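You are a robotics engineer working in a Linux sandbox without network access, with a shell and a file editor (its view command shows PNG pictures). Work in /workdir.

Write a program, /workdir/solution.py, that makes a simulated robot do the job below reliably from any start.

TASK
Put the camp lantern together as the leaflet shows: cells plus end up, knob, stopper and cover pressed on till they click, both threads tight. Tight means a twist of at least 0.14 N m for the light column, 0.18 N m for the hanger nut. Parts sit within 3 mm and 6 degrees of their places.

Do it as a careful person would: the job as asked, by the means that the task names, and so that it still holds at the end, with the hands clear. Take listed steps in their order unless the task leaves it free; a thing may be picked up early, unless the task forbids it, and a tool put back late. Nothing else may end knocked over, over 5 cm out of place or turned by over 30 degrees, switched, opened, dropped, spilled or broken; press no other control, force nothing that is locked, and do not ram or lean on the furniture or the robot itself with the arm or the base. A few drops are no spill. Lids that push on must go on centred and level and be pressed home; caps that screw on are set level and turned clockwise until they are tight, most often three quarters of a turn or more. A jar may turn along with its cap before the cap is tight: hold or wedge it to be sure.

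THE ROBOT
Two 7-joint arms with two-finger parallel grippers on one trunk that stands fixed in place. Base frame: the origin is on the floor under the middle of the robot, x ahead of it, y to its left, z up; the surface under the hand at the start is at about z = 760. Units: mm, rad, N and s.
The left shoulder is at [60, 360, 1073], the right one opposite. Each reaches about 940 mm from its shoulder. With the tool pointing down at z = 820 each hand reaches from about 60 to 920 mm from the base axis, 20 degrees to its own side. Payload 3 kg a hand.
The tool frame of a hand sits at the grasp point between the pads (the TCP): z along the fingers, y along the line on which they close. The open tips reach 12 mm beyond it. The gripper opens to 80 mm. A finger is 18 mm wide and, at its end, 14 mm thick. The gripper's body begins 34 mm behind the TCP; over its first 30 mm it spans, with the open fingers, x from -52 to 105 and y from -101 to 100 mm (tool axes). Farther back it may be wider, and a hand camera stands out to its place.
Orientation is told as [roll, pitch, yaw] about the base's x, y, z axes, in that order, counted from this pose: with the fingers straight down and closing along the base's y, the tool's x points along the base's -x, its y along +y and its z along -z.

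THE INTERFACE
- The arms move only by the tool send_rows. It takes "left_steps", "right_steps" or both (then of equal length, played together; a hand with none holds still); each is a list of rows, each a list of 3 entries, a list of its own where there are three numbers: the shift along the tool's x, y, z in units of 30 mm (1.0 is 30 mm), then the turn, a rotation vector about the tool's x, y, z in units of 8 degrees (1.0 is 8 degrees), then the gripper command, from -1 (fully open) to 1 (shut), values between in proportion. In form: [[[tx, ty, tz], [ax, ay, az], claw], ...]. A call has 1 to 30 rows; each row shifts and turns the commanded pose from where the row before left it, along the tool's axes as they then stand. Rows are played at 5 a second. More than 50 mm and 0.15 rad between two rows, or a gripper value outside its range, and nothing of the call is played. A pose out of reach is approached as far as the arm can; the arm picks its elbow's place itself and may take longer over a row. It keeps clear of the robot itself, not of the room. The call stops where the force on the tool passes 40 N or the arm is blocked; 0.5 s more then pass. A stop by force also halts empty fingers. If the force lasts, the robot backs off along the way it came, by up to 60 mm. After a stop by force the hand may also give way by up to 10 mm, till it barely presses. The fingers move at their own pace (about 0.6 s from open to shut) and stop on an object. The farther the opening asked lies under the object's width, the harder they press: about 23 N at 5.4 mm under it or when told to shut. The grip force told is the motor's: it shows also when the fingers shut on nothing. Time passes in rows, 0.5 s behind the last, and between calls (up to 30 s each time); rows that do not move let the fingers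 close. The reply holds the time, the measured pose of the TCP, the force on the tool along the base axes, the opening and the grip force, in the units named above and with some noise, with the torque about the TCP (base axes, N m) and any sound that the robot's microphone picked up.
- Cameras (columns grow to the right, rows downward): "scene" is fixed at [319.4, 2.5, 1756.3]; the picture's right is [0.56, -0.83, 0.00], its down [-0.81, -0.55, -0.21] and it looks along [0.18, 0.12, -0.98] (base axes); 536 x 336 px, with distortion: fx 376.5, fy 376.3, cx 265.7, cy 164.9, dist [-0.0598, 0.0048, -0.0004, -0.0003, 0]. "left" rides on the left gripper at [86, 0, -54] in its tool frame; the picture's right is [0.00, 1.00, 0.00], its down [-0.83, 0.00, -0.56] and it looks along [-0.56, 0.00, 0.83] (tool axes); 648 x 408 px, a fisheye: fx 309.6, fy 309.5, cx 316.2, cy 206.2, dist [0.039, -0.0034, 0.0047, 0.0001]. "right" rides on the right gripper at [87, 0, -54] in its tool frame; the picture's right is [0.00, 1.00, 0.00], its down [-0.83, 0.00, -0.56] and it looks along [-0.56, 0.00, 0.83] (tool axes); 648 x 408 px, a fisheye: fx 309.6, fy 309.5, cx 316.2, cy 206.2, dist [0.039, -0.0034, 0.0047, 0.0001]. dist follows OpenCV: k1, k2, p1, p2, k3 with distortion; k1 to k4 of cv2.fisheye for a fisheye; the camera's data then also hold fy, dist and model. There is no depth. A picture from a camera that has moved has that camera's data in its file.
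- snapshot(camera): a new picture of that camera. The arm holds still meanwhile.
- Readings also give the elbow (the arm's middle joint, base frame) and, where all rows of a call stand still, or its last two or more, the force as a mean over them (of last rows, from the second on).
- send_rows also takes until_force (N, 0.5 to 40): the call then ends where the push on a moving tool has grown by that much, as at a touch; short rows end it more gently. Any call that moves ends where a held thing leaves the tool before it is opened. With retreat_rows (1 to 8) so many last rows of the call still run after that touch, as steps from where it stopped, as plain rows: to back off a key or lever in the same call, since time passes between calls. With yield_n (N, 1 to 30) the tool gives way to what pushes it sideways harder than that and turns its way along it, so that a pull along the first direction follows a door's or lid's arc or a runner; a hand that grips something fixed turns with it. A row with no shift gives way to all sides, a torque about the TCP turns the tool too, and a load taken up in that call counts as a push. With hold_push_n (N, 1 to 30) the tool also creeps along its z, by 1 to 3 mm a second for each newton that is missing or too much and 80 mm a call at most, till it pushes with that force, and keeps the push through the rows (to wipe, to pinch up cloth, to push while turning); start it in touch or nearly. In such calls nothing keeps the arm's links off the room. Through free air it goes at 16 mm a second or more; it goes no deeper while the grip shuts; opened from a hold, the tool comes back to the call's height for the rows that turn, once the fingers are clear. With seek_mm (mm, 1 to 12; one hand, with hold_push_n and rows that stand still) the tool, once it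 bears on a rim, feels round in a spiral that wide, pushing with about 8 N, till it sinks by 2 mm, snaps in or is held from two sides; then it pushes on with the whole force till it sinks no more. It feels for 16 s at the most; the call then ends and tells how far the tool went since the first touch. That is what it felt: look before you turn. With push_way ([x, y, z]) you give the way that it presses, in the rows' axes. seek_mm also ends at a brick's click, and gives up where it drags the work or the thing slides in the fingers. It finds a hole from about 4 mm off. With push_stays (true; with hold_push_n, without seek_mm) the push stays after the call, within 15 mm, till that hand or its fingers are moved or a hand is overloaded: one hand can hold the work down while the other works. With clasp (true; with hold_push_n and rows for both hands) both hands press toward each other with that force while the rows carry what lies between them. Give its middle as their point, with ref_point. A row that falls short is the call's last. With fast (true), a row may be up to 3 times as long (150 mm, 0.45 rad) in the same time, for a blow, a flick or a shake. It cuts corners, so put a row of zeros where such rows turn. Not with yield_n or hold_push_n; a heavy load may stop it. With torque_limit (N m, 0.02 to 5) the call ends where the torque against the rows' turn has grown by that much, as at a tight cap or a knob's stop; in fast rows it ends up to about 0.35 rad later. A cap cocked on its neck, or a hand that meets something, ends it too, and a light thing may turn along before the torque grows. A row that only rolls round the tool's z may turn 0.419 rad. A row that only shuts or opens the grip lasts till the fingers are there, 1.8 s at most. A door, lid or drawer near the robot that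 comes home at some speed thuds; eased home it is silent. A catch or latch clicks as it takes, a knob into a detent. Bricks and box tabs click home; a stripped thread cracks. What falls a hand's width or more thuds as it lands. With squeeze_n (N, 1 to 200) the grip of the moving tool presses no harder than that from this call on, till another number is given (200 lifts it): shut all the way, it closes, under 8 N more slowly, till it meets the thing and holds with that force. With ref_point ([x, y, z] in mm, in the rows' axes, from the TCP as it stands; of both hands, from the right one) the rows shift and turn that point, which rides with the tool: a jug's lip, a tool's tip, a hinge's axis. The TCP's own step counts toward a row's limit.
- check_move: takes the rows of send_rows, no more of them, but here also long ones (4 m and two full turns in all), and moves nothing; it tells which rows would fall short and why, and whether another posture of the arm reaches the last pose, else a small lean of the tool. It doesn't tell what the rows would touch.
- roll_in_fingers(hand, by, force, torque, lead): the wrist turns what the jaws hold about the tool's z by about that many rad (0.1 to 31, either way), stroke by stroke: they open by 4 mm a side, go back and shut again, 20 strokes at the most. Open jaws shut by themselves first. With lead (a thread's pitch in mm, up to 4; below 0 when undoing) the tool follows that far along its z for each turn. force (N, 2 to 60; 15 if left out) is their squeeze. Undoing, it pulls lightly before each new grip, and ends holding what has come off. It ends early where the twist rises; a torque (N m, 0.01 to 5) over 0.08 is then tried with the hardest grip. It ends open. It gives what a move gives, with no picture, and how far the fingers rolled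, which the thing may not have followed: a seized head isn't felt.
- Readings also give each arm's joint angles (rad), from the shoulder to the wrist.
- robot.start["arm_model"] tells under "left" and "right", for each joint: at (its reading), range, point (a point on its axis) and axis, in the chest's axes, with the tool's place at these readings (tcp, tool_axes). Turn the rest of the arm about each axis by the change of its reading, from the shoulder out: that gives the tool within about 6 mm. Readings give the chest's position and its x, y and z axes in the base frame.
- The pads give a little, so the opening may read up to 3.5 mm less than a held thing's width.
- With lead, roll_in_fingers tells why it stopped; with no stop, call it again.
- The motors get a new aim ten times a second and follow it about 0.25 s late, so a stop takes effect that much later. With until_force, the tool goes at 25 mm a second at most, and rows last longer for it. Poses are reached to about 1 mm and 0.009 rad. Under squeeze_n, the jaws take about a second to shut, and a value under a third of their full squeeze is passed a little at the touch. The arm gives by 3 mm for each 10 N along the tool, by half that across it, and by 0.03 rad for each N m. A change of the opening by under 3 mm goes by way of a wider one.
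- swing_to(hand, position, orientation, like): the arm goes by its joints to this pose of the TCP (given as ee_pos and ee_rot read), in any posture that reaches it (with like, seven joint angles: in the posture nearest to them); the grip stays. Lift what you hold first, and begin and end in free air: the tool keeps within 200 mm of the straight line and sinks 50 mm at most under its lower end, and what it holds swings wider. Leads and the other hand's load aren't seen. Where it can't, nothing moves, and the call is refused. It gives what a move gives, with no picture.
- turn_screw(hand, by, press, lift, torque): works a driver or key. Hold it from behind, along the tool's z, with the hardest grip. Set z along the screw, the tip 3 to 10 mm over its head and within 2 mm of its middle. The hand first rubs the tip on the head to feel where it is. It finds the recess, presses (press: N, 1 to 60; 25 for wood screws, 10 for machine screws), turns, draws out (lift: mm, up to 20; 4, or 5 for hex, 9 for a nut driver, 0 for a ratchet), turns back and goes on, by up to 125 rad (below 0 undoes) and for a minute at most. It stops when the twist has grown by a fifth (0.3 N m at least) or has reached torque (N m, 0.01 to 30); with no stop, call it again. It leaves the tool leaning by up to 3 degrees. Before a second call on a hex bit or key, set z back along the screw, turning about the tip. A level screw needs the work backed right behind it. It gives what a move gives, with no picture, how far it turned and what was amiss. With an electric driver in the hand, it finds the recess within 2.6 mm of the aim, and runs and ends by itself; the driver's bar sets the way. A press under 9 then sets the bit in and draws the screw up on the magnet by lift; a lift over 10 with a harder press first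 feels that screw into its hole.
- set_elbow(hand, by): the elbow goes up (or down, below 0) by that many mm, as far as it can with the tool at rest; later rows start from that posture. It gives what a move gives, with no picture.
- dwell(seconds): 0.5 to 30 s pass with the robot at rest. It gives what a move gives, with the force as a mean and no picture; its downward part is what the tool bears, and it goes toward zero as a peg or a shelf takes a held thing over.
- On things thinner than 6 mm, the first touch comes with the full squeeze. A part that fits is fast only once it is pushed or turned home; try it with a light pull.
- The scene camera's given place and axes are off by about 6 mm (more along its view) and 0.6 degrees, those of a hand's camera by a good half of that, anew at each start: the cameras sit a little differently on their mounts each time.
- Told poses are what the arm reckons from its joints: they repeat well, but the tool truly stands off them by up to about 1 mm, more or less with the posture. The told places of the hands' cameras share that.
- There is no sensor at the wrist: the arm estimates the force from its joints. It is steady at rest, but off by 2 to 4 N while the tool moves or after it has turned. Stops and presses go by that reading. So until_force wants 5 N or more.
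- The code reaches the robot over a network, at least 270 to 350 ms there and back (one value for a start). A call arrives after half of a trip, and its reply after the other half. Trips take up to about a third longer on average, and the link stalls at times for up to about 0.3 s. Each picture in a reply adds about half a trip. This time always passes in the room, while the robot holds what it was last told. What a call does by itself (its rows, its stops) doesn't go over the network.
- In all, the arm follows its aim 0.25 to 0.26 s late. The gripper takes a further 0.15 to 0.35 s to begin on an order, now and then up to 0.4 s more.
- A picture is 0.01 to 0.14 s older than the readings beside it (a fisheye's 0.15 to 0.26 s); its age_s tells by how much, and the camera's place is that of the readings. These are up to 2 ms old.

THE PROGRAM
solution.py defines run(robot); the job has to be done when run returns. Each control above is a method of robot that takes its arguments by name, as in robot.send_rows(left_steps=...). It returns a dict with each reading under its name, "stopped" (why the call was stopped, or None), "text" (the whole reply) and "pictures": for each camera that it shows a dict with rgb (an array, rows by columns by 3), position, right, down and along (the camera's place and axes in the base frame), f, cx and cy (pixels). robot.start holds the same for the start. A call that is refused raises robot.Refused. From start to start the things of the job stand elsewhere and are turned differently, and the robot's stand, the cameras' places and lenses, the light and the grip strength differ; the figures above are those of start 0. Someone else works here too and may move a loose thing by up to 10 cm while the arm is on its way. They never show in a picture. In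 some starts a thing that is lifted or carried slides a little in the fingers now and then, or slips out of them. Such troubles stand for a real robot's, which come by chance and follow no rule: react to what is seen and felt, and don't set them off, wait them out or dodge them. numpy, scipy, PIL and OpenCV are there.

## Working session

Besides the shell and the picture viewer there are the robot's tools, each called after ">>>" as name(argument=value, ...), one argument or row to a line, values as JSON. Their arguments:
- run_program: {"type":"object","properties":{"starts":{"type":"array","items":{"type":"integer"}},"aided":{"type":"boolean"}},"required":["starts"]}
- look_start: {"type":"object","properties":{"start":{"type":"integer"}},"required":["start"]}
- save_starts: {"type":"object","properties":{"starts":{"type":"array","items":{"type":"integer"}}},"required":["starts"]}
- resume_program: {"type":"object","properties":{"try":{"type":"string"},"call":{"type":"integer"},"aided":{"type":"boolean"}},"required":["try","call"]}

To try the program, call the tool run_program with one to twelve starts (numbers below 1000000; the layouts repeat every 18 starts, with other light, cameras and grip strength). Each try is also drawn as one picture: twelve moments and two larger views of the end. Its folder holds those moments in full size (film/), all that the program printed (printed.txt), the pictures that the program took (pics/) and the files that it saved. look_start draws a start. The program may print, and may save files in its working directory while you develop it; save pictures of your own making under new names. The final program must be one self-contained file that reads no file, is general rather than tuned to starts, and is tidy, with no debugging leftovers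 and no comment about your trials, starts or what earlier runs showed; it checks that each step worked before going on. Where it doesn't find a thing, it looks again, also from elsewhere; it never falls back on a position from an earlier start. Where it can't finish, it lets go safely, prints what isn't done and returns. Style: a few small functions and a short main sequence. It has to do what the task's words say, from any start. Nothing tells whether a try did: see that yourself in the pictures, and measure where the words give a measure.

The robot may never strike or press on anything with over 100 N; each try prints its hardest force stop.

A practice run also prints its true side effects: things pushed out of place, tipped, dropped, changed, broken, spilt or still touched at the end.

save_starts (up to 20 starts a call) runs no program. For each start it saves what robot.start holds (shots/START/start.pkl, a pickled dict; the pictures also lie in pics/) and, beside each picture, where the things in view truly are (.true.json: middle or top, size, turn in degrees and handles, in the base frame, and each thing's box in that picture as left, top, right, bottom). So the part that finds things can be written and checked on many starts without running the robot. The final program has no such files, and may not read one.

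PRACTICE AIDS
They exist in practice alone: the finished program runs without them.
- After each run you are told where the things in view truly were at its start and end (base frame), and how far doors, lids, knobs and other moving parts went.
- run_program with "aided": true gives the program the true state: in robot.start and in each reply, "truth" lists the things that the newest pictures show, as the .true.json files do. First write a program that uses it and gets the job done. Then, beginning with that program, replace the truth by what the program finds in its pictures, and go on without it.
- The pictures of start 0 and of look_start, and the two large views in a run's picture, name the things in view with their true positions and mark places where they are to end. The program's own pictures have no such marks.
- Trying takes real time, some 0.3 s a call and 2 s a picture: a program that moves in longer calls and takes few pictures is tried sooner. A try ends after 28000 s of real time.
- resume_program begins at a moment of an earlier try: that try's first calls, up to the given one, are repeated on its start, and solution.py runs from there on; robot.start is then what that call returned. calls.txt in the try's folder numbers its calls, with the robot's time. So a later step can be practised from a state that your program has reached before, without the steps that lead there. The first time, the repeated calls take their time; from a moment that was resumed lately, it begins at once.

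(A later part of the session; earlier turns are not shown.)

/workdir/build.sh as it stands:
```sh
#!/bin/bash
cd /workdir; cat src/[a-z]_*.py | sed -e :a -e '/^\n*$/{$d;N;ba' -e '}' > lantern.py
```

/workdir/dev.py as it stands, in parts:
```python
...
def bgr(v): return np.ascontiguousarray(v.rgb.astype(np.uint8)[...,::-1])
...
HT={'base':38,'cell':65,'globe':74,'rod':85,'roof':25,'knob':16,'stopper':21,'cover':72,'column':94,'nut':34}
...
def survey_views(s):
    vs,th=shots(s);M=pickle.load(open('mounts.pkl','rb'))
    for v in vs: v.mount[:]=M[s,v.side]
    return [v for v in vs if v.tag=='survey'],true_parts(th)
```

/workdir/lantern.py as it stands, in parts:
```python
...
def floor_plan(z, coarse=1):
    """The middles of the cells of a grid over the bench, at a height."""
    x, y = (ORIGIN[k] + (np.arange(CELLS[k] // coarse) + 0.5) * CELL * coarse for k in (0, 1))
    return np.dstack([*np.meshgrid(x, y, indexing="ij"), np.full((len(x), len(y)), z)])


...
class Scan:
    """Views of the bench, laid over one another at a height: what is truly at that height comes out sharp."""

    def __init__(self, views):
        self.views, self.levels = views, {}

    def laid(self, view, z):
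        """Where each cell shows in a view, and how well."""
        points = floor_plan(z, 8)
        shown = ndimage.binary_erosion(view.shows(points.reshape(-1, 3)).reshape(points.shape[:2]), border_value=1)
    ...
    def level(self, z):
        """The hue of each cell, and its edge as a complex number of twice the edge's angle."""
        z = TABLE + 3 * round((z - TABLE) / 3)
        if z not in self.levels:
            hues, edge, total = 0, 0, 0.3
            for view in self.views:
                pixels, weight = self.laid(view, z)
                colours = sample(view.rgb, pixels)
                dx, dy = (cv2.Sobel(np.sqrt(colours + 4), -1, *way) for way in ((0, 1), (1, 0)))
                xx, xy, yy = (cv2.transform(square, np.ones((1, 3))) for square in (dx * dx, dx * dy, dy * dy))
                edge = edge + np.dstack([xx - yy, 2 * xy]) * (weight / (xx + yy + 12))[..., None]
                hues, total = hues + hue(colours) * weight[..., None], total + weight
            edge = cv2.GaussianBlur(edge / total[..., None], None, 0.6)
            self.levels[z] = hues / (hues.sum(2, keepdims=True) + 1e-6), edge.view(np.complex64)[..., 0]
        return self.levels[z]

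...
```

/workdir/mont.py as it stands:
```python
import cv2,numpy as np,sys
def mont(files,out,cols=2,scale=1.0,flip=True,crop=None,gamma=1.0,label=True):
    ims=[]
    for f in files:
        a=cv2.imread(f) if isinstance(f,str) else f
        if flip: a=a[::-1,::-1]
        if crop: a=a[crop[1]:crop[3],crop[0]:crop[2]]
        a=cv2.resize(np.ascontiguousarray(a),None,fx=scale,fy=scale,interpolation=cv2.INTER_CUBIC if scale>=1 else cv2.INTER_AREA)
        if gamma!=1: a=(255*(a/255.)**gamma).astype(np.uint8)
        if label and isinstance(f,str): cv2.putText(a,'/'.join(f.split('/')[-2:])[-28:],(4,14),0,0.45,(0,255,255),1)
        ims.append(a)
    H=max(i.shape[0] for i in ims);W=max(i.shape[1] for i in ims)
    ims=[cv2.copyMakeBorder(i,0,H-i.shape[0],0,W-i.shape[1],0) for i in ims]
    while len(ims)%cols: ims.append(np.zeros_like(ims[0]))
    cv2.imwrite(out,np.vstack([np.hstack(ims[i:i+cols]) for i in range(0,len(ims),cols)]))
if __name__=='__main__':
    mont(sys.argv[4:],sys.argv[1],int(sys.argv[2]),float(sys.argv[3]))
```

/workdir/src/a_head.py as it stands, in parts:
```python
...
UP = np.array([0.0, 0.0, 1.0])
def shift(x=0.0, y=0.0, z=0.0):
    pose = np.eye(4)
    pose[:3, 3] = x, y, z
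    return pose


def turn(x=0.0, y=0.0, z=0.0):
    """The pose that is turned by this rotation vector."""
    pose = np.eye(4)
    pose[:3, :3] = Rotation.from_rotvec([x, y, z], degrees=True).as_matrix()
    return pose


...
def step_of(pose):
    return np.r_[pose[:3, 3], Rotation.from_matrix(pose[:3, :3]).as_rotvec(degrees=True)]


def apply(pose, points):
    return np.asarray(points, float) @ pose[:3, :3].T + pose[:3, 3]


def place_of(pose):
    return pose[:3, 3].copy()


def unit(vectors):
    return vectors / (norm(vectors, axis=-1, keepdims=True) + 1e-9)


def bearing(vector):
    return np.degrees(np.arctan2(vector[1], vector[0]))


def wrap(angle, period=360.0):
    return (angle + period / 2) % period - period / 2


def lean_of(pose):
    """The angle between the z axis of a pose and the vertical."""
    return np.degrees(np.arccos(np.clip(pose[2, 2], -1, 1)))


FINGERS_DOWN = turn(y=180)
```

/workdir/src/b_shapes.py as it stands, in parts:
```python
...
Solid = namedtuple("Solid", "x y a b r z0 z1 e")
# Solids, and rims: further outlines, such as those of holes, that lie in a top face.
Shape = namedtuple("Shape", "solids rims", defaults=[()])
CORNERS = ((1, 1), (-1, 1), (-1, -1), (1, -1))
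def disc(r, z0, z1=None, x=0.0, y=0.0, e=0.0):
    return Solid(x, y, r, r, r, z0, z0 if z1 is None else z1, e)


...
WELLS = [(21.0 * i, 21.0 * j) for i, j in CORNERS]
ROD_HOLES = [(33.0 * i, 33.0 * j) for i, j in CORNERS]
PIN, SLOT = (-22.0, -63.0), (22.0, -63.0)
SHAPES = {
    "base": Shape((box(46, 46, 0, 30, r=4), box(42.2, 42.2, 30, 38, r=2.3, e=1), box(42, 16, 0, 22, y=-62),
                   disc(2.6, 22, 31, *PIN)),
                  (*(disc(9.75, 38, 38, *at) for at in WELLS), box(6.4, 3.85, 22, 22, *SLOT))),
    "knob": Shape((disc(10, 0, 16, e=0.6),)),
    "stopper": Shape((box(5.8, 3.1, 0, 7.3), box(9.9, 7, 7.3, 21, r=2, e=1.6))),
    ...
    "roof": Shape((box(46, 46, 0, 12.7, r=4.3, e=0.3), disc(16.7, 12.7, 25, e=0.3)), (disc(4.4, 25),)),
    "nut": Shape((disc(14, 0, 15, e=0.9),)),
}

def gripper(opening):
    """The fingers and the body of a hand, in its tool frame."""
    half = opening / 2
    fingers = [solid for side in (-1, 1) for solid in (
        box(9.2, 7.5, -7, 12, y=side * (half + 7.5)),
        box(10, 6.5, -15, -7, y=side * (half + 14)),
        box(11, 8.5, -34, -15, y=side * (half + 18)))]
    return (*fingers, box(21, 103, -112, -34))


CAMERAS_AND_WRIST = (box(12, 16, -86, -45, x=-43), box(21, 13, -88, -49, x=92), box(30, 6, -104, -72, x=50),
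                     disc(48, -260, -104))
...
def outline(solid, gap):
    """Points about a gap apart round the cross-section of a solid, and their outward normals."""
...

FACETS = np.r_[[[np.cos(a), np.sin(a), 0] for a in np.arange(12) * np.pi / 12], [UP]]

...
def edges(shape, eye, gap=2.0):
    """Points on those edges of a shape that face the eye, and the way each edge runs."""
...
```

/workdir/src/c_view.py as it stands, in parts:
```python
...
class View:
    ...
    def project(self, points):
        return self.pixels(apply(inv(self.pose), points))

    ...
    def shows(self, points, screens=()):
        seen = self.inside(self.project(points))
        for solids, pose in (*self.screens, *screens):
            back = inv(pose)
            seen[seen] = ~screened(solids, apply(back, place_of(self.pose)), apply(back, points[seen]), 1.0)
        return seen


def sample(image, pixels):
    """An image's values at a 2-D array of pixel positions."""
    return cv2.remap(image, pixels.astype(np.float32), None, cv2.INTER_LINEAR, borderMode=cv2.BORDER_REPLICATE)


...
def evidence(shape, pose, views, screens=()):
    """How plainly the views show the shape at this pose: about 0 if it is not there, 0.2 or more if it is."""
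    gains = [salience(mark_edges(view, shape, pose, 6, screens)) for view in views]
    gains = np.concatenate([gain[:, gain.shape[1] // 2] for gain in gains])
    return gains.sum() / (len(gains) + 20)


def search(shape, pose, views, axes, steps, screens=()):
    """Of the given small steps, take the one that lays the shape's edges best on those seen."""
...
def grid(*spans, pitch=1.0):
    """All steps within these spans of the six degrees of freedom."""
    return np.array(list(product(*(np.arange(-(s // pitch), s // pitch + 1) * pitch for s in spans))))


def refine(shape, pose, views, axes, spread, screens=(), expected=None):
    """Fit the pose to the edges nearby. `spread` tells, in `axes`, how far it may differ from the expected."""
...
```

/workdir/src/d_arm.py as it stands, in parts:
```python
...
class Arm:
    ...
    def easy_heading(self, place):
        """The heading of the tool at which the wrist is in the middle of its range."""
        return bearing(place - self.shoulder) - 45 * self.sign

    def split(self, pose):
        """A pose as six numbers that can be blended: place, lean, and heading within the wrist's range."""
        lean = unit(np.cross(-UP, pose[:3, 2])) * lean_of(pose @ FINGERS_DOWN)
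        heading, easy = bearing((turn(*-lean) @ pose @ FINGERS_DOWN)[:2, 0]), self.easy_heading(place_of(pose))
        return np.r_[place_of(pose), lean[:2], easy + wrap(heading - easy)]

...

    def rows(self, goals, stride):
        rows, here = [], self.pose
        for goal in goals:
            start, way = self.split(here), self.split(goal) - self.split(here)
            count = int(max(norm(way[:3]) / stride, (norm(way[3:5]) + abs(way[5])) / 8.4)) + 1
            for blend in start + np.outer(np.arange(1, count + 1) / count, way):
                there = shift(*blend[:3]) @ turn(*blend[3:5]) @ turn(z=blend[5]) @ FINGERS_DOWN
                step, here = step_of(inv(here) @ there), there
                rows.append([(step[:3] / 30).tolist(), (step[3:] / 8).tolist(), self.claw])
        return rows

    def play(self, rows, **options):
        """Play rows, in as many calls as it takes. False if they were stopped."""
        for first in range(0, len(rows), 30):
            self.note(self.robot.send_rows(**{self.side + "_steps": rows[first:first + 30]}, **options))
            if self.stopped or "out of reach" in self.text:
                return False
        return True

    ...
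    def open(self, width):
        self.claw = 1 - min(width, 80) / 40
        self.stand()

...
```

```bash
cd /workdir && python3 - <<'E'
s=open('src/b_shapes.py').read()
s=s.replace('''# Solids, and rims: further outlines, such as those of holes, that lie in a top face.
Shape = namedtuple("Shape", "solids rims", defaults=[()])''','''# Solids; rims: further outlines in their top faces, such as holes; bulk: room taken by what has no fixed outline.
Shape = namedtuple("Shape", "solids rims bulk", defaults=[(), ()])''')
s=s.replace('''"nut": Shape((disc(14, 0, 15, e=0.9),)),''','''"nut": Shape((disc(14, 0, 15, e=0.9),), (), (disc(11, 15, 34),)),''')
s=s.replace('''

def gripper(opening):''','''
TEAL, PURPLE, ORANGE, RED = (0.2, 0.41, 0.39), (0.37, 0.17, 0.46), (0.56, 0.31, 0.13), (0.66, 0.2, 0.14)
# Hue (None if it has none), heights at which it can be held (the best first), width there, angle of symmetry.
Kind = namedtuple("Kind", "hue grips width period")
KINDS = {
    "cover": Kind(TEAL, (72,), 49, 90),
    "base": Kind(TEAL, (), 92, 360),
    "roof": Kind(TEAL, (26.5,), 33.4, 90),
    "globe": Kind(None, (72, 55, 37), 57, 15),
    "cell": Kind(PURPLE, (58, 45, 30, 15), 18.2, 15),
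    "knob": Kind(ORANGE, (19, 10), 20, 15),
    "stopper": Kind(RED, (21, 14), 19.8, 180),
    "column": Kind(None, (63, 50, 35), 20, 15),
    "nut": Kind(None, (18.5, 9), 28, 15),
    "rod": Kind(None, (79, 62, 42), 10, 15),
}

# Where a part sits in the lantern, how far above that it meets its guide, and what holds it.
Step = namedtuple("Step", "name seat guide hold")
LEAFLET = (
    Step("knob", shift(*PIN, 22), 9, "click"),
    Step("stopper", shift(*SLOT, 14.7), 7.3, "click"),
    *(Step("cell", shift(*well, 6), 32, "weight") for well in WELLS),
    Step("cover", shift(z=30), 8, "click"),
    Step("column", shift(z=94.3), 7.5, "thread"),
    Step("globe", shift(z=88), 14, "weight"),
    *(Step("rod", shift(*hole, 76), 12, "weight") for hole in ROD_HOLES),
    Step("roof", shift(z=154), 34, "weight"),
    Step("nut", shift(z=179), 9, "thread"),
)


def lantern_shape(steps):
    """The base with the parts of these steps in their seats."""
    fields = [list(field) for field in SHAPES["base"]]
    for step in steps:
        x, y, z = place_of(step.seat)
        for field, solids in zip(fields, SHAPES[step.name]):
            field += [s._replace(x=s.x + x, y=s.y + y, z0=s.z0 + z, z1=s.z1 + z) for s in solids]
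    return Shape(*map(tuple, fields))


def height_of(shape):
    return max(solid.z1 for solid in shape.solids)


def gripper(opening):''')
s=s.replace('''FACETS =''','''def hull(solid):
    """Points round the bottom and the top of a solid."""
    return np.vstack([outline(solid, 9.0)[0] + z * UP for z in (solid.z0, solid.z1)])


@lru_cache(maxsize=None)
def hand_points(opening):
    """Points on a hand, in its tool frame, with a little room to spare round all but the fingers."""
    *fingers, body = gripper(opening)
    bulky = [s._replace(a=s.a + 2, b=s.b + 2, z1=s.z1 + 3) for s in (body, *CAMERAS_AND_WRIST)]
    points = []
    for s in fingers + bulky:
        points += [outline(s, 10.0)[0] + z * UP for z in np.arange(s.z1, max(s.z0, s.z1 - 80), -25)]
        points += [outline(s._replace(a=s.a - inset, b=s.b - inset, r=max(s.r - inset, 0.2)), 10.0)[0] + s.z1 * UP
                   for inset in range(9, int(min(s.a, s.b)), 9)]
    return np.vstack(points)


FACETS =''')
open('src/b_shapes.py','w').write(s)

s=open('src/a_head.py').read()
s=s.replace('''def apply(pose, points):
    return np.asarray(points, float) @ pose[:3, :3].T + pose[:3, 3]


def place_of(pose):
    return pose[:3, 3].copy()
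''','''def apply(pose, points):
    """Points carried by a pose, or by each of a stack of poses."""
    moved = np.asarray(points, float) @ np.swapaxes(pose[..., :3, :3], -1, -2)
    return moved + (pose[:3, 3] if pose.ndim == 2 else pose[:, None, :3, 3])


def place_of(pose):
    return pose[..., :3, 3].copy()
''').replace("np.arctan2(vector[1], vector[0])","np.arctan2(vector[..., 1], vector[..., 0])").replace("np.clip(pose[2, 2], -1, 1)","np.clip(pose[..., 2, 2], -1, 1)")
open('src/a_head.py','w').write(s)

s=open('src/d_arm.py').read()
a=s.index('    def split(');b=s.index('    def rows(')
s=s[:a]+'''    def roll(self, pose):
        """How far the wrist is turned from the middle of its range."""
        m = pose @ FINGERS_DOWN
        heading = np.degrees(np.arctan2(m[..., 1, 0] - m[..., 0, 1], m[..., 0, 0] + m[..., 1, 1]))
        return wrap(heading - self.easy_heading(place_of(pose)))

    def split(self, pose):
        """A pose as six numbers that can be blended: place, lean, and heading within the wrist's range."""
        lean = unit(np.cross(-UP, pose[:3, 2])) * lean_of(pose @ FINGERS_DOWN)
        return np.r_[place_of(pose), lean[:2], self.easy_heading(place_of(pose)) + self.roll(pose)]

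    def strain(self, pose):
        """How near a pose is to the limits of arm and wrist: 0 is easy, 1 is out of reach."""
        x, y, z = (inv(pose) @ np.r_[self.shoulder, 1]).T[:3]
        stretch = np.hypot(np.hypot(x, y) - 88, z + 207)
        return np.maximum((stretch - 600) / 112, (abs(self.roll(pose)) - 90) / 60).clip(0)

    def path(self, start, goal, stride):
        """The poses on the way to a goal, a row apart."""
        first, way = self.split(start), self.split(goal) - self.split(start)
        count = int(max(norm(way[:3]) / stride, (norm(way[3:5]) + abs(way[5])) / 8.4)) + 1
        blends = first + np.outer(np.arange(1, count + 1) / count, way)
        return [shift(*blend[:3]) @ turn(*blend[3:5]) @ turn(z=blend[5]) @ FINGERS_DOWN for blend in blends]

'''+s[b:]
a=s.index('    def rows(');b=s.index('    def play(')
s=s[:a]+'''    def rows(self, goals, stride):
        poses = [self.pose]
        for goal in goals:
            poses += self.path(poses[-1], goal, stride)
        steps = [step_of(inv(here) @ there) for here, there in zip(poses, poses[1:])]
        return [[(step[:3] / 30).tolist(), (step[3:] / 8).tolist(), self.claw] for step in steps]

'''+s[b:]
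open('src/d_arm.py','w').write(s)
E
cat > src/e_scan.py <<'E'
# ---------------------------------------------------------------- finding things

TABLE, MAT = 760.0, 766.0
ORIGIN, CELLS, CELL = np.array([216.0, -564.0]), (528, 752), 1.5


def floor_plan(z, coarse=1):
    """The middles of the cells of a grid over the bench, at a height."""
    x, y = (ORIGIN[k] + (np.arange(CELLS[k] // coarse) + 0.5) * CELL * coarse for k in (0, 1))
    return np.dstack([*np.meshgrid(x, y, indexing="ij"), np.full((len(x), len(y)), z)])


def cell_of(points):
    return tuple(((points[..., k] - ORIGIN[k]) / CELL).astype(np.int32).clip(0, CELLS[k] - 1) for k in (0, 1))


def grown(image, margin):
    size = 2 * round(margin / CELL) + 1
    return cv2.dilate(image, cv2.getStructuringElement(cv2.MORPH_ELLIPSE, (size, size)))


def distance_from(mask):
    return CELL * cv2.distanceTransform((~mask).astype(np.uint8), cv2.DIST_L2, 5)


def hue_of(colours):
    return (colours + 3) / (colours.sum(-1, keepdims=True) + 9)


class Part:
    def __init__(self, name, shape, pose):
        self.name, self.shape, self.pose = name, shape, pose

    @property
    def middle(self):
        return apply(self.pose, height_of(self.shape) / 2 * UP)


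def screens_of(parts):
    return [(part.shape.solids, part.pose) for part in parts]


def heights_of(parts):
    """The top of the parts over each cell."""
    heights = np.zeros(CELLS, np.float32)
    for corners in sorted((apply(p.pose, hull(s)) for p in parts for s in p.shape.solids + p.shape.bulk),
                          key=lambda corners: corners[:, 2].max()):
        cv2.fillConvexPoly(heights, cv2.convexHull(np.transpose(cell_of(corners)[::-1]).copy()), corners[:, 2].max())
    return heights


def attitudes(name, shape, upright):
    """The ways in which a part can stand, or else lie, on a level surface at z = 0, with its middle over the origin."""
    period = KINDS[name].period
    if upright:
        tips, spins = [np.eye(4)], np.arange(0, period, 15 if period == 15 else 5)
    else:
        tips, spins = [turn(y=90), turn(x=180)] + [turn(x=90)] * (period > 15), np.arange(0, 360, 10)
    corners, middle = np.vstack([hull(solid) for solid in shape.solids]), shift(z=-height_of(shape) / 2)
    tips = [shift(z=-apply(tip @ middle, corners)[:, 2].min()) @ tip @ middle for tip in tips]
    return [turn(z=spin) @ tip for tip in tips for spin in spins if abs(tip[2, 2]) < 0.5 or spin < period]


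def locate(part, views, screens, span):
    """Move a part's pose to where the views show it, within about a span of where it was thought to be."""
    shape, pose, top = part.shape, part.pose, height_of(part.shape)
    leans = grid(0, 0, 0, 14, 14, 0, pitch=2)

    def axes(height):
        return shift(*apply(pose, height * UP))
    pose = search(shape, pose, views, axes(top / 2), grid(span, span, 6, 0, 0, 3, pitch=1.5), screens)
    if part.name != "base":
        pose = search(shape, pose, views, axes(top if lean_of(pose) < 45 else top / 2), leans, screens)
        pose = search(shape, pose, views, axes(top / 2), grid(3, 3, 3, 0, 0, 4), screens)
    return refine(shape, pose, views, axes(top / 2), [4, 4, 4, 4, 4, 4], screens).pose


class Scan:
    """Views of the bench, laid over one another at a height: what is truly at that height comes out sharp."""

    def __init__(self, views):
        self.views, self.levels = views, {}
        on_mat = self.votes(())[0] > 0.5
        labels = ndimage.label(ndimage.binary_opening(on_mat, iterations=3))[0]
        inner = np.bincount(labels[~np.isin(labels, [0, *labels[16]])], minlength=2).argmax()
        self.mat = np.zeros(CELLS, np.uint8)
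        corners = cv2.boxPoints(cv2.minAreaRect(np.argwhere(labels == max(inner, 1))[:, ::-1].astype(np.int32)))
        self.mat = cv2.fillConvexPoly(self.mat, np.rint(corners).astype(np.int32), 1) > 0

    def laid(self, view, z, screens=()):
        """The colour of each cell in a view, and whether the view shows it."""
        points = floor_plan(z, 4 if screens else 8)
        shown = ndimage.binary_erosion(view.shows(points.reshape(-1, 3), screens).reshape(points.shape[:2]), border_value=1)
        weight = shown * 300 / norm(points - place_of(view.pose), axis=2)
        pixels, weight = (cv2.resize(coarse.astype(np.float32), CELLS[::-1]) for coarse in (view.project(points), weight))
        return sample(view.rgb, pixels), weight

    def votes(self, screens):
        """For each cell, the shares of the views in which it looks like the beige mat, and like neither mat nor table."""
        mat, other, total = 0, 0, 0.05
        for view in self.views:
            colours, weight = self.laid(view, MAT, screens)
            tones = np.log(cv2.blur(colours, (3, 3)) + 8)
            red, green, blue = tones.transpose(2, 0, 1)
            beige = (weight > 0.7) & (red - blue > 0.2) & (red > green) & (red - green < 0.3) & (green > 4.2)
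            if beige.sum() > 2000:
                tones -= np.median(tones[beige], 0)
                light = tones.mean(2)
                like = (norm(tones - light[..., None], axis=2) < 0.06) & (light > -0.5) & (light < 0.25)
                mat, other, total = mat + weight * like, other + weight * (~like & (light > -0.5)), total + weight
        return mat / total, other / total

    def ground(self, parts):
        """The height of all but the parts. What is not bare is taken to be the higher, the wider it is."""
        clutter = ndimage.binary_opening(self.votes(screens_of(parts))[1] > 0.7, iterations=2)
        clutter[:self.mat.any(1).argmax()] = False
        clutter = ndimage.binary_fill_holes(clutter) & (grown(heights_of(parts), 6) == 0)
        width = distance_from(~clutter)
        return np.where(clutter, MAT + np.maximum(14, 1.3 * width), np.where(self.mat, MAT, TABLE)).astype(np.float32)

    def level(self, z):
        """The hue of each cell, and its edge as a complex number of twice the edge's angle."""
        z = TABLE + 3 * round((z - TABLE) / 3)
        if z not in self.levels:
            hues, edge, total = 1e-6, 0, 0.5
            for view in self.views:
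                colours, weight = self.laid(view, z)
                dx, dy = (cv2.Sobel(np.sqrt(colours + 4), -1, *way) for way in ((0, 1), (1, 0)))
                xx, xy, yy = (cv2.transform(square, np.ones((1, 3))) for square in (dx * dx, dx * dy, dy * dy))
                edge = edge + np.dstack([xx - yy, 2 * xy]) * (weight / (xx + yy + 12))[..., None]
                hues, total = hues + hue_of(colours) * weight[..., None], total + weight
            edge = cv2.GaussianBlur(edge / total[..., None], None, 0.6)
            self.levels[z] = hues / hues.sum(2, keepdims=True), edge.view(np.complex64)[..., 0]
        return self.levels[z]

    def match(self, shape, pose, cells):
        """How well the outline of a shape, seen from above, fits when it is moved over each of the cells."""
        points, ways = edges(shape, pose[2, :3] * 3e3, 5.0)
        points, ways = apply(pose, points), ways @ pose[:2, :3].T @ [1, 1j]
        score, every = 0, len(points) // 80 + 1
        for point, way in zip(points[::every], ways[::every]):
            edge = self.level(point[2])[1].take(cells + int(np.rint(point[:2] / CELL) @ [CELLS[1], 1]), mode="clip")
            score = score - (edge * np.complex64(way * way).conj()).real
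        return score * every / len(points)

    def guesses(self, name, shape, upright, known):
        """The likeliest poses of a part, away from those known."""
        rests = [shift(z=z) @ pose for pose in attitudes(name, shape, upright) for z in (TABLE, MAT)]
        aside = distance_from(self.mat) / 1000
        free = (grown(heights_of(known), 4) == 0) & (aside < 0.2)
        if KINDS[name].hue:
            tinted = norm(self.level(MAT + (12 if name != "cell" or not upright else 45))[0] - KINDS[name].hue, axis=2) < 0.09
            free &= grown(ndimage.binary_opening(tinted).astype(np.uint8), KINDS[name].width / 3) > 0
        cells = np.flatnonzero(free)
        score, which = np.zeros(CELLS), np.zeros(CELLS, int)
        for k, rest in enumerate(rests):
            match = self.match(shape, rest, cells) - aside.flat[cells]
            better = match > score.flat[cells]
            score.flat[cells[better]], which.flat[cells[better]] = match[better], k
        peaks = np.argwhere((score == ndimage.maximum_filter(score, 9)) & (score > 0.05))
        peaks = peaks[np.argsort(-score[tuple(peaks.T)])][:24]
        return [shift(*ORIGIN + (peak + 0.5) * CELL) @ rests[which[tuple(peak)]] for peak in peaks]
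E
./build.sh; cat > t2.py <<'E'
from dev import *
import time
for s in map(int,sys.argv[1:]):
    vs,tp=survey_views(s);t0=time.time();sc=Scan(vs);o=[];known=[]
    for k in KINDS:
        t1=time.time();S=SHAPES[k];n=4 if k in('cell','rod') else 1
        g=sc.guesses(k,S,True,known);scr=screens_of(known)
        e=[evidence(S,T,vs,scr) for T in g];res=[]
        for i in np.argsort(e)[::-1][:n+2]:
            p=Part(k,S,g[i]);p.pose=locate(p,vs,scr,3);res.append((evidence(S,p.pose,vs,scr),p))
        res.sort(key=lambda r:-r[0]);own=[];oth=[0];err=[]
        for e,p in res:
            d=min(norm(p.middle-apply(T,[0,0,HT[k]/2-(9.5 if k=='nut' else 0)])) for kk,T,t in tp if kk==k)
            if d<7 and all(norm(q.middle-p.middle)>10 for q in known): own.append(e);err.append(d);known.append(p)
            elif d>=7: oth.append(e)
        o.append(f'{k} {min(own+[9]):.2f}/{max(oth):.2f}'+(f' N{len(own)}' if len(own)!=n else '')+f' e{max(err+[0]):.1f}'+(f' L{max(lean_of(p.pose) for p in known if p.name==k):.0f}' if own else ''))
    print(s,' | '.join(o),'%.0fs'%(time.time()-t0),flush=True)
E
export OMP_NUM_THREADS=1 OPENBLAS_NUM_THREADS=1; (python3 t2.py 18 19 20 21 22 23 24 25 26 > o1.txt 2>&1 & python3 t2.py 27 28 29 30 31 32 33 34 35 > o2.txt 2>&1; wait); cat o1.txt o2.txt
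```

```text
/workdir/lantern.py:246: RuntimeWarning: divide by zero encountered in divide
  k = np.argmax(side * np.angle(graze / to_core.mean()))
18 cover 0.28/0.12 e1.4 L0 | base 0.18/0.11 e2.0 L0 | roof 0.22/0.11 e2.1 L0 | globe 0.23/0.10 e2.1 L1 | cell 0.25/0.18 e3.0 L2 | knob 0.24/0.22 e4.9 L16 | stopper 0.19/0.14 e1.3 L7 | column 0.18/0.11 e2.5 L0 | nut 0.21/0.17 e2.1 L2 | rod 0.19/0.12 e3.6 L1 17s
19 cover 0.38/0.14 e0.5 L0 | base 0.31/0.14 e0.6 L0 | roof 0.32/0.13 e0.5 L0 | globe 0.30/0.12 e0.4 L1 | cell 0.24/0.18 e2.3 L3 | knob 0.31/0.23 e1.4 L3 | stopper 0.28/0.16 e0.8 L2 | column 0.27/0.17 e0.4 L0 | nut 0.36/0.17 e0.6 L4 | rod 0.28/0.17 e2.0 L1 17s
20 cover 9.00/0.00 N0 e0.0 | base 9.00/0.00 N0 e0.0 | roof 9.00/0.00 N0 e0.0 | globe 0.29/0.13 e1.1 L1 | cell 9.00/0.00 N0 e0.0 | knob 9.00/0.22 N0 e0.0 | stopper 0.29/0.00 e1.6 L2 | column 9.00/0.16 N0 e0.0 | nut 0.37/0.15 e1.5 L4 | rod 9.00/0.19 N0 e0.0 9s
21 cover 0.38/0.12 e1.3 L0 | base 0.32/0.13 e1.0 L0 | roof 0.33/0.15 e0.5 L0 | globe 0.32/0.14 e0.5 L12 | cell 0.27/0.17 N3 e1.5 L2 | knob 0.27/0.29 e0.5 L2 | stopper 0.31/0.10 e0.5 L1 | column 0.26/0.17 e0.6 L1 | nut 0.36/0.17 e0.2 L4 | rod 0.28/0.12 e0.5 L1 18s
22 cover 0.36/0.12 e2.3 L0 | base 0.21/0.14 e1.4 L0 | roof 0.27/0.14 e1.8 L3 | globe 0.28/0.11 e2.0 L0 | cell 0.26/0.13 e2.9 L3 | knob 0.27/0.21 e2.2 L1 | stopper 0.25/0.14 e2.0 L3 | column 0.25/0.13 e1.8 L0 | nut 0.27/0.19 e1.1 L7 | rod 0.26/0.13 e1.9 L1 18s
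23 cover 0.33/0.00 e0.9 L1 | base 9.00/0.00 N0 e0.0 | roof 0.26/0.00 e1.0 L1 | globe 0.25/0.11 e1.0 L10 | cell 9.00/0.00 N0 e0.0 | knob 9.00/0.16 N0 e0.0 | stopper 9.00/0.00 N0 e0.0 | column 0.23/0.13 e0.8 L0 | nut 9.00/0.13 N0 e0.0 | rod 9.00/0.16 N0 e0.0 10s
24 cover 0.29/0.11 e3.1 L2 | base 0.26/0.11 e0.9 L0 | roof 0.24/0.11 e1.2 L0 | globe 0.26/0.10 e1.6 L11 | cell 0.19/0.12 e1.9 L3 | knob 0.26/0.21 e1.1 L4 | stopper 0.22/0.13 e1.3 L3 | column 0.23/0.14 e3.1 L1 | nut 0.26/0.16 e1.4 L5 | rod 0.21/0.11 e2.7 L2 18s
25 cover 0.31/0.11 e1.8 L0 | base 0.24/0.10 e3.1 L1 | roof 0.25/0.13 e2.2 L0 | globe 0.24/0.10 e2.0 L1 | cell 0.21/0.14 e2.9 L2 | knob 0.26/0.22 e2.0 L4 | stopper 0.16/0.14 e5.9 L2 | column 0.21/0.12 e3.3 L0 | nut 0.27/0.15 e3.2 L2 | rod 0.25/0.17 e2.7 L1 19s
26 cover 0.36/0.12 e1.5 L1 | base 0.28/0.13 e1.1 L1 | roof 0.27/0.21 e1.2 L1 | globe 0.27/0.13 e0.9 L1 | cell 0.26/0.13 e2.1 L2 | knob 0.25/0.17 e2.0 L1 | stopper 0.25/0.17 e1.7 L2 | column 0.23/0.13 e1.3 L1 | nut 0.25/0.21 e1.7 L5 | rod 0.23/0.12 e1.4 L1 19s
/workdir/lantern.py:246: RuntimeWarning: divide by zero encountered in divide
  k = np.argmax(side * np.angle(graze / to_core.mean()))
27 cover 0.37/0.13 e1.2 L0 | base 0.30/0.13 e1.5 L1 | roof 0.30/0.18 e1.4 L1 | globe 0.30/0.13 e1.4 L1 | cell 0.25/0.17 e0.8 L1 | knob 0.28/0.21 e0.9 L1 | stopper 0.25/0.00 e1.0 L2 | column 0.24/0.15 e0.9 L0 | nut 0.27/0.19 e2.1 L2 | rod 0.26/0.16 e1.6 L1 17s
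28 cover 0.35/0.12 e0.6 L0 | base 0.28/0.14 e1.7 L1 | roof 0.30/0.19 e1.5 L1 | globe 0.29/0.11 e0.8 L8 | cell 0.24/0.13 e2.5 L2 | knob 0.29/0.22 e1.6 L3 | stopper 0.27/0.00 e1.1 L3 | column 0.23/0.15 e1.3 L0 | nut 0.31/0.23 e0.8 L5 | rod 0.26/0.16 e5.4 L1 17s
29 cover 0.42/0.14 e0.8 L0 | base 0.33/0.16 e0.9 L0 | roof 0.34/0.13 e1.0 L0 | globe 0.32/0.12 e0.7 L1 | cell 0.24/0.15 e2.5 L2 | knob 0.32/0.23 e1.3 L3 | stopper 0.31/0.19 e0.3 L1 | column 0.29/0.16 e0.8 L0 | nut 0.37/0.21 e1.1 L3 | rod 0.28/0.26 e1.9 L1 19s
30 cover 0.32/0.12 e1.0 L0 | base 0.14/0.10 e1.3 L1 | roof 0.26/0.12 e1.8 L0 | globe 0.25/0.11 e0.6 L0 | cell 0.22/0.12 e3.4 L2 | knob 0.26/0.20 e0.8 L1 | stopper 0.22/0.12 e0.6 L1 | column 0.23/0.13 e1.1 L0 | nut 9.00/0.19 N0 e0.0 | rod 0.20/0.10 e3.7 L2 18s
31 cover 0.36/0.09 e1.0 L0 | base 0.28/0.14 e1.1 L0 | roof 0.27/0.21 e1.7 L0 | globe 0.27/0.12 e1.4 L0 | cell 0.27/0.15 e1.1 L1 | knob 0.27/0.29 e1.2 L1 | stopper 0.27/0.18 e1.1 L2 | column 0.25/0.14 e0.8 L0 | nut 0.28/0.20 e2.0 L2 | rod 0.22/0.14 e1.6 L3 17s
32 cover 0.34/0.13 e1.2 L0 | base 0.28/0.13 e0.5 L0 | roof 0.28/0.17 e0.7 L0 | globe 0.30/0.11 e1.9 L1 | cell 0.25/0.13 e1.4 L1 | knob 0.28/0.23 e1.1 L3 | stopper 0.26/0.00 e0.8 L2 | column 0.23/0.15 e0.7 L0 | nut 0.31/0.17 e1.1 L3 | rod 0.27/0.12 e1.2 L1 17s
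33 cover 0.35/0.15 e0.9 L0 | base 0.26/0.13 e1.3 L1 | roof 0.28/0.22 e0.8 L5 | globe 0.25/0.10 e0.9 L0 | cell 0.27/0.13 N3 e2.6 L3 | knob 0.24/0.22 e1.2 L2 | stopper 0.24/0.14 e0.7 L5 | column 0.24/0.11 e1.2 L0 | nut 0.19/0.17 e2.7 L15 | rod 0.23/0.15 e1.9 L2 18s
34 cover 0.35/0.13 e0.7 L5 | base 0.31/0.14 e1.2 L1 | roof 0.26/0.13 e0.9 L0 | globe 0.25/0.11 e1.3 L2 | cell 0.24/0.15 e1.7 L1 | knob 0.27/0.22 e1.4 L1 | stopper 0.26/0.14 e0.6 L4 | column 0.21/0.12 e1.6 L0 | nut 0.24/0.19 e1.0 L3 | rod 0.22/0.11 e2.3 L2 20s
35 cover 0.30/0.12 e0.9 L1 | base 0.26/0.10 e2.4 L0 | roof 0.27/0.12 e1.7 L0 | globe 0.24/0.12 e1.3 L1 | cell 0.23/0.21 e3.2 L3 | knob 0.24/0.24 e1.5 L3 | stopper 0.22/0.16 e2.8 L1 | column 0.23/0.12 e1.0 L1 | nut 0.24/0.19 e2.2 L5 | rod 0.26/0.13 e2.6 L2 18s
```

```bash
cd /workdir && cat > t3.py <<'E'
from dev import *
def crop(v,p,n=90,z=4):
    c=v.project(np.array([p]))[0];o=c-n/2
    return cv2.warpAffine(bgr(v),np.array([[z,0,-o[0]*z],[0,z,-o[1]*z]],float),(n*z,n*z),flags=cv2.INTER_CUBIC)
r=[]
for s in (30,33,26):
    V,T=survey_views(s)
    p=[apply(t,[0,0,12]) for k,t,tl in T if k=='nut'][0]
    r+=[crop(V[i],p,70,4) for i in (4,5,6,7,2)]
mont(r,'v/a.png',5,1,flip=True,gamma=.7)
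for s in (21,31,35,18):
    vs,tp=survey_views(s);sc=Scan(vs);g=sc.guesses('knob',SHAPES['knob'],True,[])
    e=[evidence(SHAPES['knob'],T,vs) for T in g]
    print(s,[(place_of(g[i]).round(),round(e[i],2),sc.level(778)[0][cell_of(place_of(g[i]))]) for i in np.argsort(e)[::-1][:3]],[(k,place_of(T)) for k,T,t in tp if k in('knob','stopper')])
E
python3 t3.py
```

```text
21 [(array([ 397., -122.,  766.]), np.float64(0.26), array([0.54, 0.31, 0.15], dtype=float32)), (array([643., 272., 766.]), np.float64(0.26), array([0.48, 0.36, 0.16], dtype=float32)), (array([643., 233., 766.]), np.float32(0.25), array([0.45, 0.35, 0.19], dtype=float32))] [('knob', array([ 397., -122.,  766.])), ('stopper', array([544. ,  -2. , 765.5]))]
31 [(array([400., 104., 766.]), np.float64(0.28), array([0.55, 0.31, 0.14], dtype=float32)), (array([643., 298., 766.]), np.float64(0.24), array([0.5 , 0.31, 0.19], dtype=float32)), (array([643., 184., 766.]), np.float64(0.23), array([0.48, 0.33, 0.19], dtype=float32))] [('knob', array([400., 104., 766.])), ('stopper', array([392. ,  51. , 765.5]))]
35 [(array([ 445., -137.,  766.]), np.float64(0.22), array([0.55, 0.31, 0.15], dtype=float32)), (array([692., 296., 766.]), np.float64(0.2), array([0.5 , 0.35, 0.15], dtype=float32)), (array([ 724., -335.,  766.]), np.float64(0.17), array([0.57, 0.27, 0.15], dtype=float32))] [('knob', array([ 445., -138.,  766.])), ('stopper', array([441. ,  44. , 765.5]))]
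18 [(array([593., 347., 766.]), np.float64(0.21), array([0.5 , 0.32, 0.18], dtype=float32)), (array([ 310., -155.,  760.]), np.float64(0.2), array([0.52, 0.31, 0.17], dtype=float32)), (array([592., 233., 766.]), np.float64(0.2), array([0.46, 0.34, 0.2 ], dtype=float32))] [('knob', array([ 310., -158.,  760.])), ('stopper', array([387. , 134. , 765.5]))]
```

View /workdir/v/a.png

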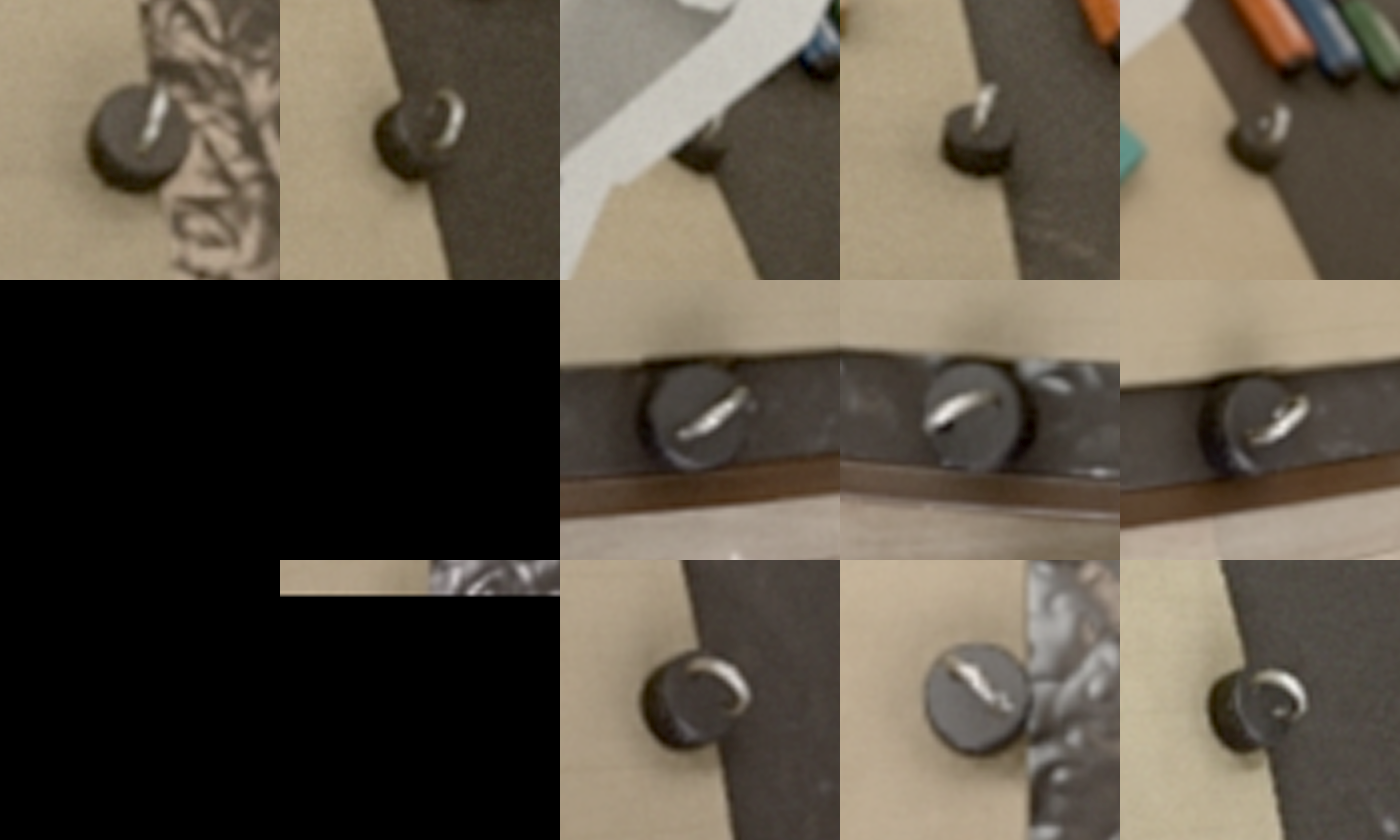

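```bash
cd /workdir && cat > t3.py <<'E'
from dev import *
SP={'cover':[10,30,50],'base':[5,15],'roof':[3,6],'globe':[37,10],'cell':[35,45,65.5],'knob':[8],'stopper':[14],'column':[12,45,85],'nut':[4,7,31,32.5],'rod':[50,85]}
D={}
for s in range(18,36):
    vs,tp=survey_views(s);mats=[]
    for v in vs:
        P=floor_plan(MAT,8);w=v.shows(P.reshape(-1,3)).reshape(P.shape[:2])&(norm(P-place_of(v.pose),axis=2)<430)
        t=np.log(sample(v.rgb,v.project(P))+8);r,g,b=t.transpose(2,0,1)
        mats.append(np.median(t[w&(r-b>.2)&(r>g)&(r-g<.3)&(g>4.2)],0))
    if s<22: print(np.exp(mats).round().tolist())
    for k,T,tilt in tp:
        if tilt>20: continue
        T=locate(Part(k,SHAPES[k],T),vs,(),3) if k in('nut','rod','cell') else T
        for h in SP[k]:
            p=apply(T,[[0,0,h]]);c=[];w=[]
            for v,m in zip(vs,mats):
                if v.shows(p)[0]: c.append(np.log(sample(v.rgb,v.project(p)[None])[0,0]+8)-m);w.append(1/norm(p-place_of(v.pose)))
            D.setdefault((k,h),[]).append(np.average(c,0,w))
for k,c in D.items():
    c=np.array(c);l=c.mean(1);t=c-l[:,None]
    print(k,'mean',c.mean(0).round(2),'light sd %.2f'%l.std(),'range',np.percentile(l,[0,100]).round(2),'tint rms %.2f max %.2f'%(np.sqrt(((t-t.mean(0))**2).sum(1).mean()),norm(t-t.mean(0),axis=1).max()))
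E
python3 t3.py
```

```text
[[174.0, 145.0, 117.0], [170.0, 141.0, 110.0], [197.0, 166.0, 131.0], [181.0, 152.0, 119.0], [171.0, 154.0, 124.0], [181.0, 163.0, 133.0], [176.0, 160.0, 131.0], [189.0, 172.0, 143.0]]
[[154.0, 134.0, 102.0], [153.0, 133.0, 102.0], [158.0, 139.0, 110.0], [165.0, 144.0, 115.0], [168.0, 148.0, 116.0], [155.0, 134.0, 104.0], [175.0, 154.0, 123.0], [165.0, 145.0, 119.0]]
[[151.0, 135.0, 109.0], [154.0, 138.0, 110.0], [141.0, 127.0, 105.0], [136.0, 121.0, 102.0], [154.0, 133.0, 105.0], [144.0, 125.0, 97.0], [142.0, 124.0, 101.0], [145.0, 125.0, 103.0]]
[[154.0, 141.0, 113.0], [154.0, 141.0, 112.0], [166.0, 153.0, 124.0], [160.0, 146.0, 121.0], [162.0, 143.0, 113.0], [172.0, 153.0, 118.0], [181.0, 162.0, 129.0], [169.0, 151.0, 123.0]]
('base', 5) mean [-0.8  -0.69 -0.54] light sd 0.29 range [-1.59 -0.38] tint rms 0.05 max 0.15
('base', 15) mean [-0.88 -0.75 -0.59] light sd 0.21 range [-1.12 -0.25] tint rms 0.03 max 0.05
('cell', 35) mean [-0.76 -1.41 -0.24] light sd 0.14 range [-1.12 -0.42] tint rms 0.10 max 0.28
('cell', 45) mean [-0.64 -1.18 -0.12] light sd 0.16 range [-0.96 -0.25] tint rms 0.10 max 0.24
('cell', 65.5) mean [0.37 0.45 0.61] light sd 0.06 range [0.3  0.63] tint rms 0.01 max 0.06
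('globe', 37) mean [-0.31 -0.29 -0.28] light sd 0.23 range [-0.84 -0.01] tint rms 0.04 max 0.08
('globe', 10) mean [-0.23 -0.18 -0.12] light sd 0.23 range [-1.02  0.17] tint rms 0.03 max 0.07
('rod', 50) mean [-0.31 -0.33 -0.43] light sd 0.06 range [-0.5  -0.22] tint rms 0.04 max 0.10
('rod', 85) mean [0.28 0.36 0.51] light sd 0.20 range [-0.63  0.6 ] tint rms 0.03 max 0.14
('roof', 3) mean [-1.51 -0.44 -0.28] light sd 0.21 range [-1.2  -0.35] tint rms 0.13 max 0.25
('roof', 6) mean [-1.33 -0.37 -0.21] light sd 0.24 range [-1.14 -0.27] tint rms 0.14 max 0.26
('knob', 8) mean [ 0.33 -0.12 -0.72] light sd 0.06 range [-0.28 -0.04] tint rms 0.08 max 0.17
('stopper', 14) mean [ 0.2  -0.61 -0.61] light sd 0.08 range [-0.5  -0.22] tint rms 0.07 max 0.15
('cover', 10) mean [-1.26 -0.56 -0.45] light sd 0.23 range [-1.06 -0.28] tint rms 0.12 max 0.24
('cover', 30) mean [-1.39 -0.84 -0.73] light sd 0.32 range [-1.61 -0.37] tint rms 0.07 max 0.16
('cover', 50) mean [-1.43 -1.24 -1.18] light sd 0.19 range [-1.59 -0.92] tint rms 0.07 max 0.12
('column', 12) mean [ 0.01  0.04 -0.02] light sd 0.08 range [-0.13  0.14] tint rms 0.11 max 0.24
('column', 45) mean [ 0.04  0.06 -0.03] light sd 0.09 range [-0.2   0.13] tint rms 0.10 max 0.26
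('column', 85) mean [0.04 0.12 0.26] light sd 0.12 range [-0.09  0.29] tint rms 0.02 max 0.04
('nut', 4) mean [-0.97 -0.94 -0.87] light sd 0.13 range [-1.12 -0.62] tint rms 0.03 max 0.08
('nut', 7) mean [-0.94 -0.91 -0.83] light sd 0.14 range [-1.13 -0.65] tint rms 0.03 max 0.07
('nut', 31) mean [-0.02  0.05  0.19] light sd 0.20 range [-0.36  0.35] tint rms 0.02 max 0.07
('nut', 32.5) mean [-0.07  0.    0.12] light sd 0.19 range [-0.41  0.31] tint rms 0.03 max 0.07
```

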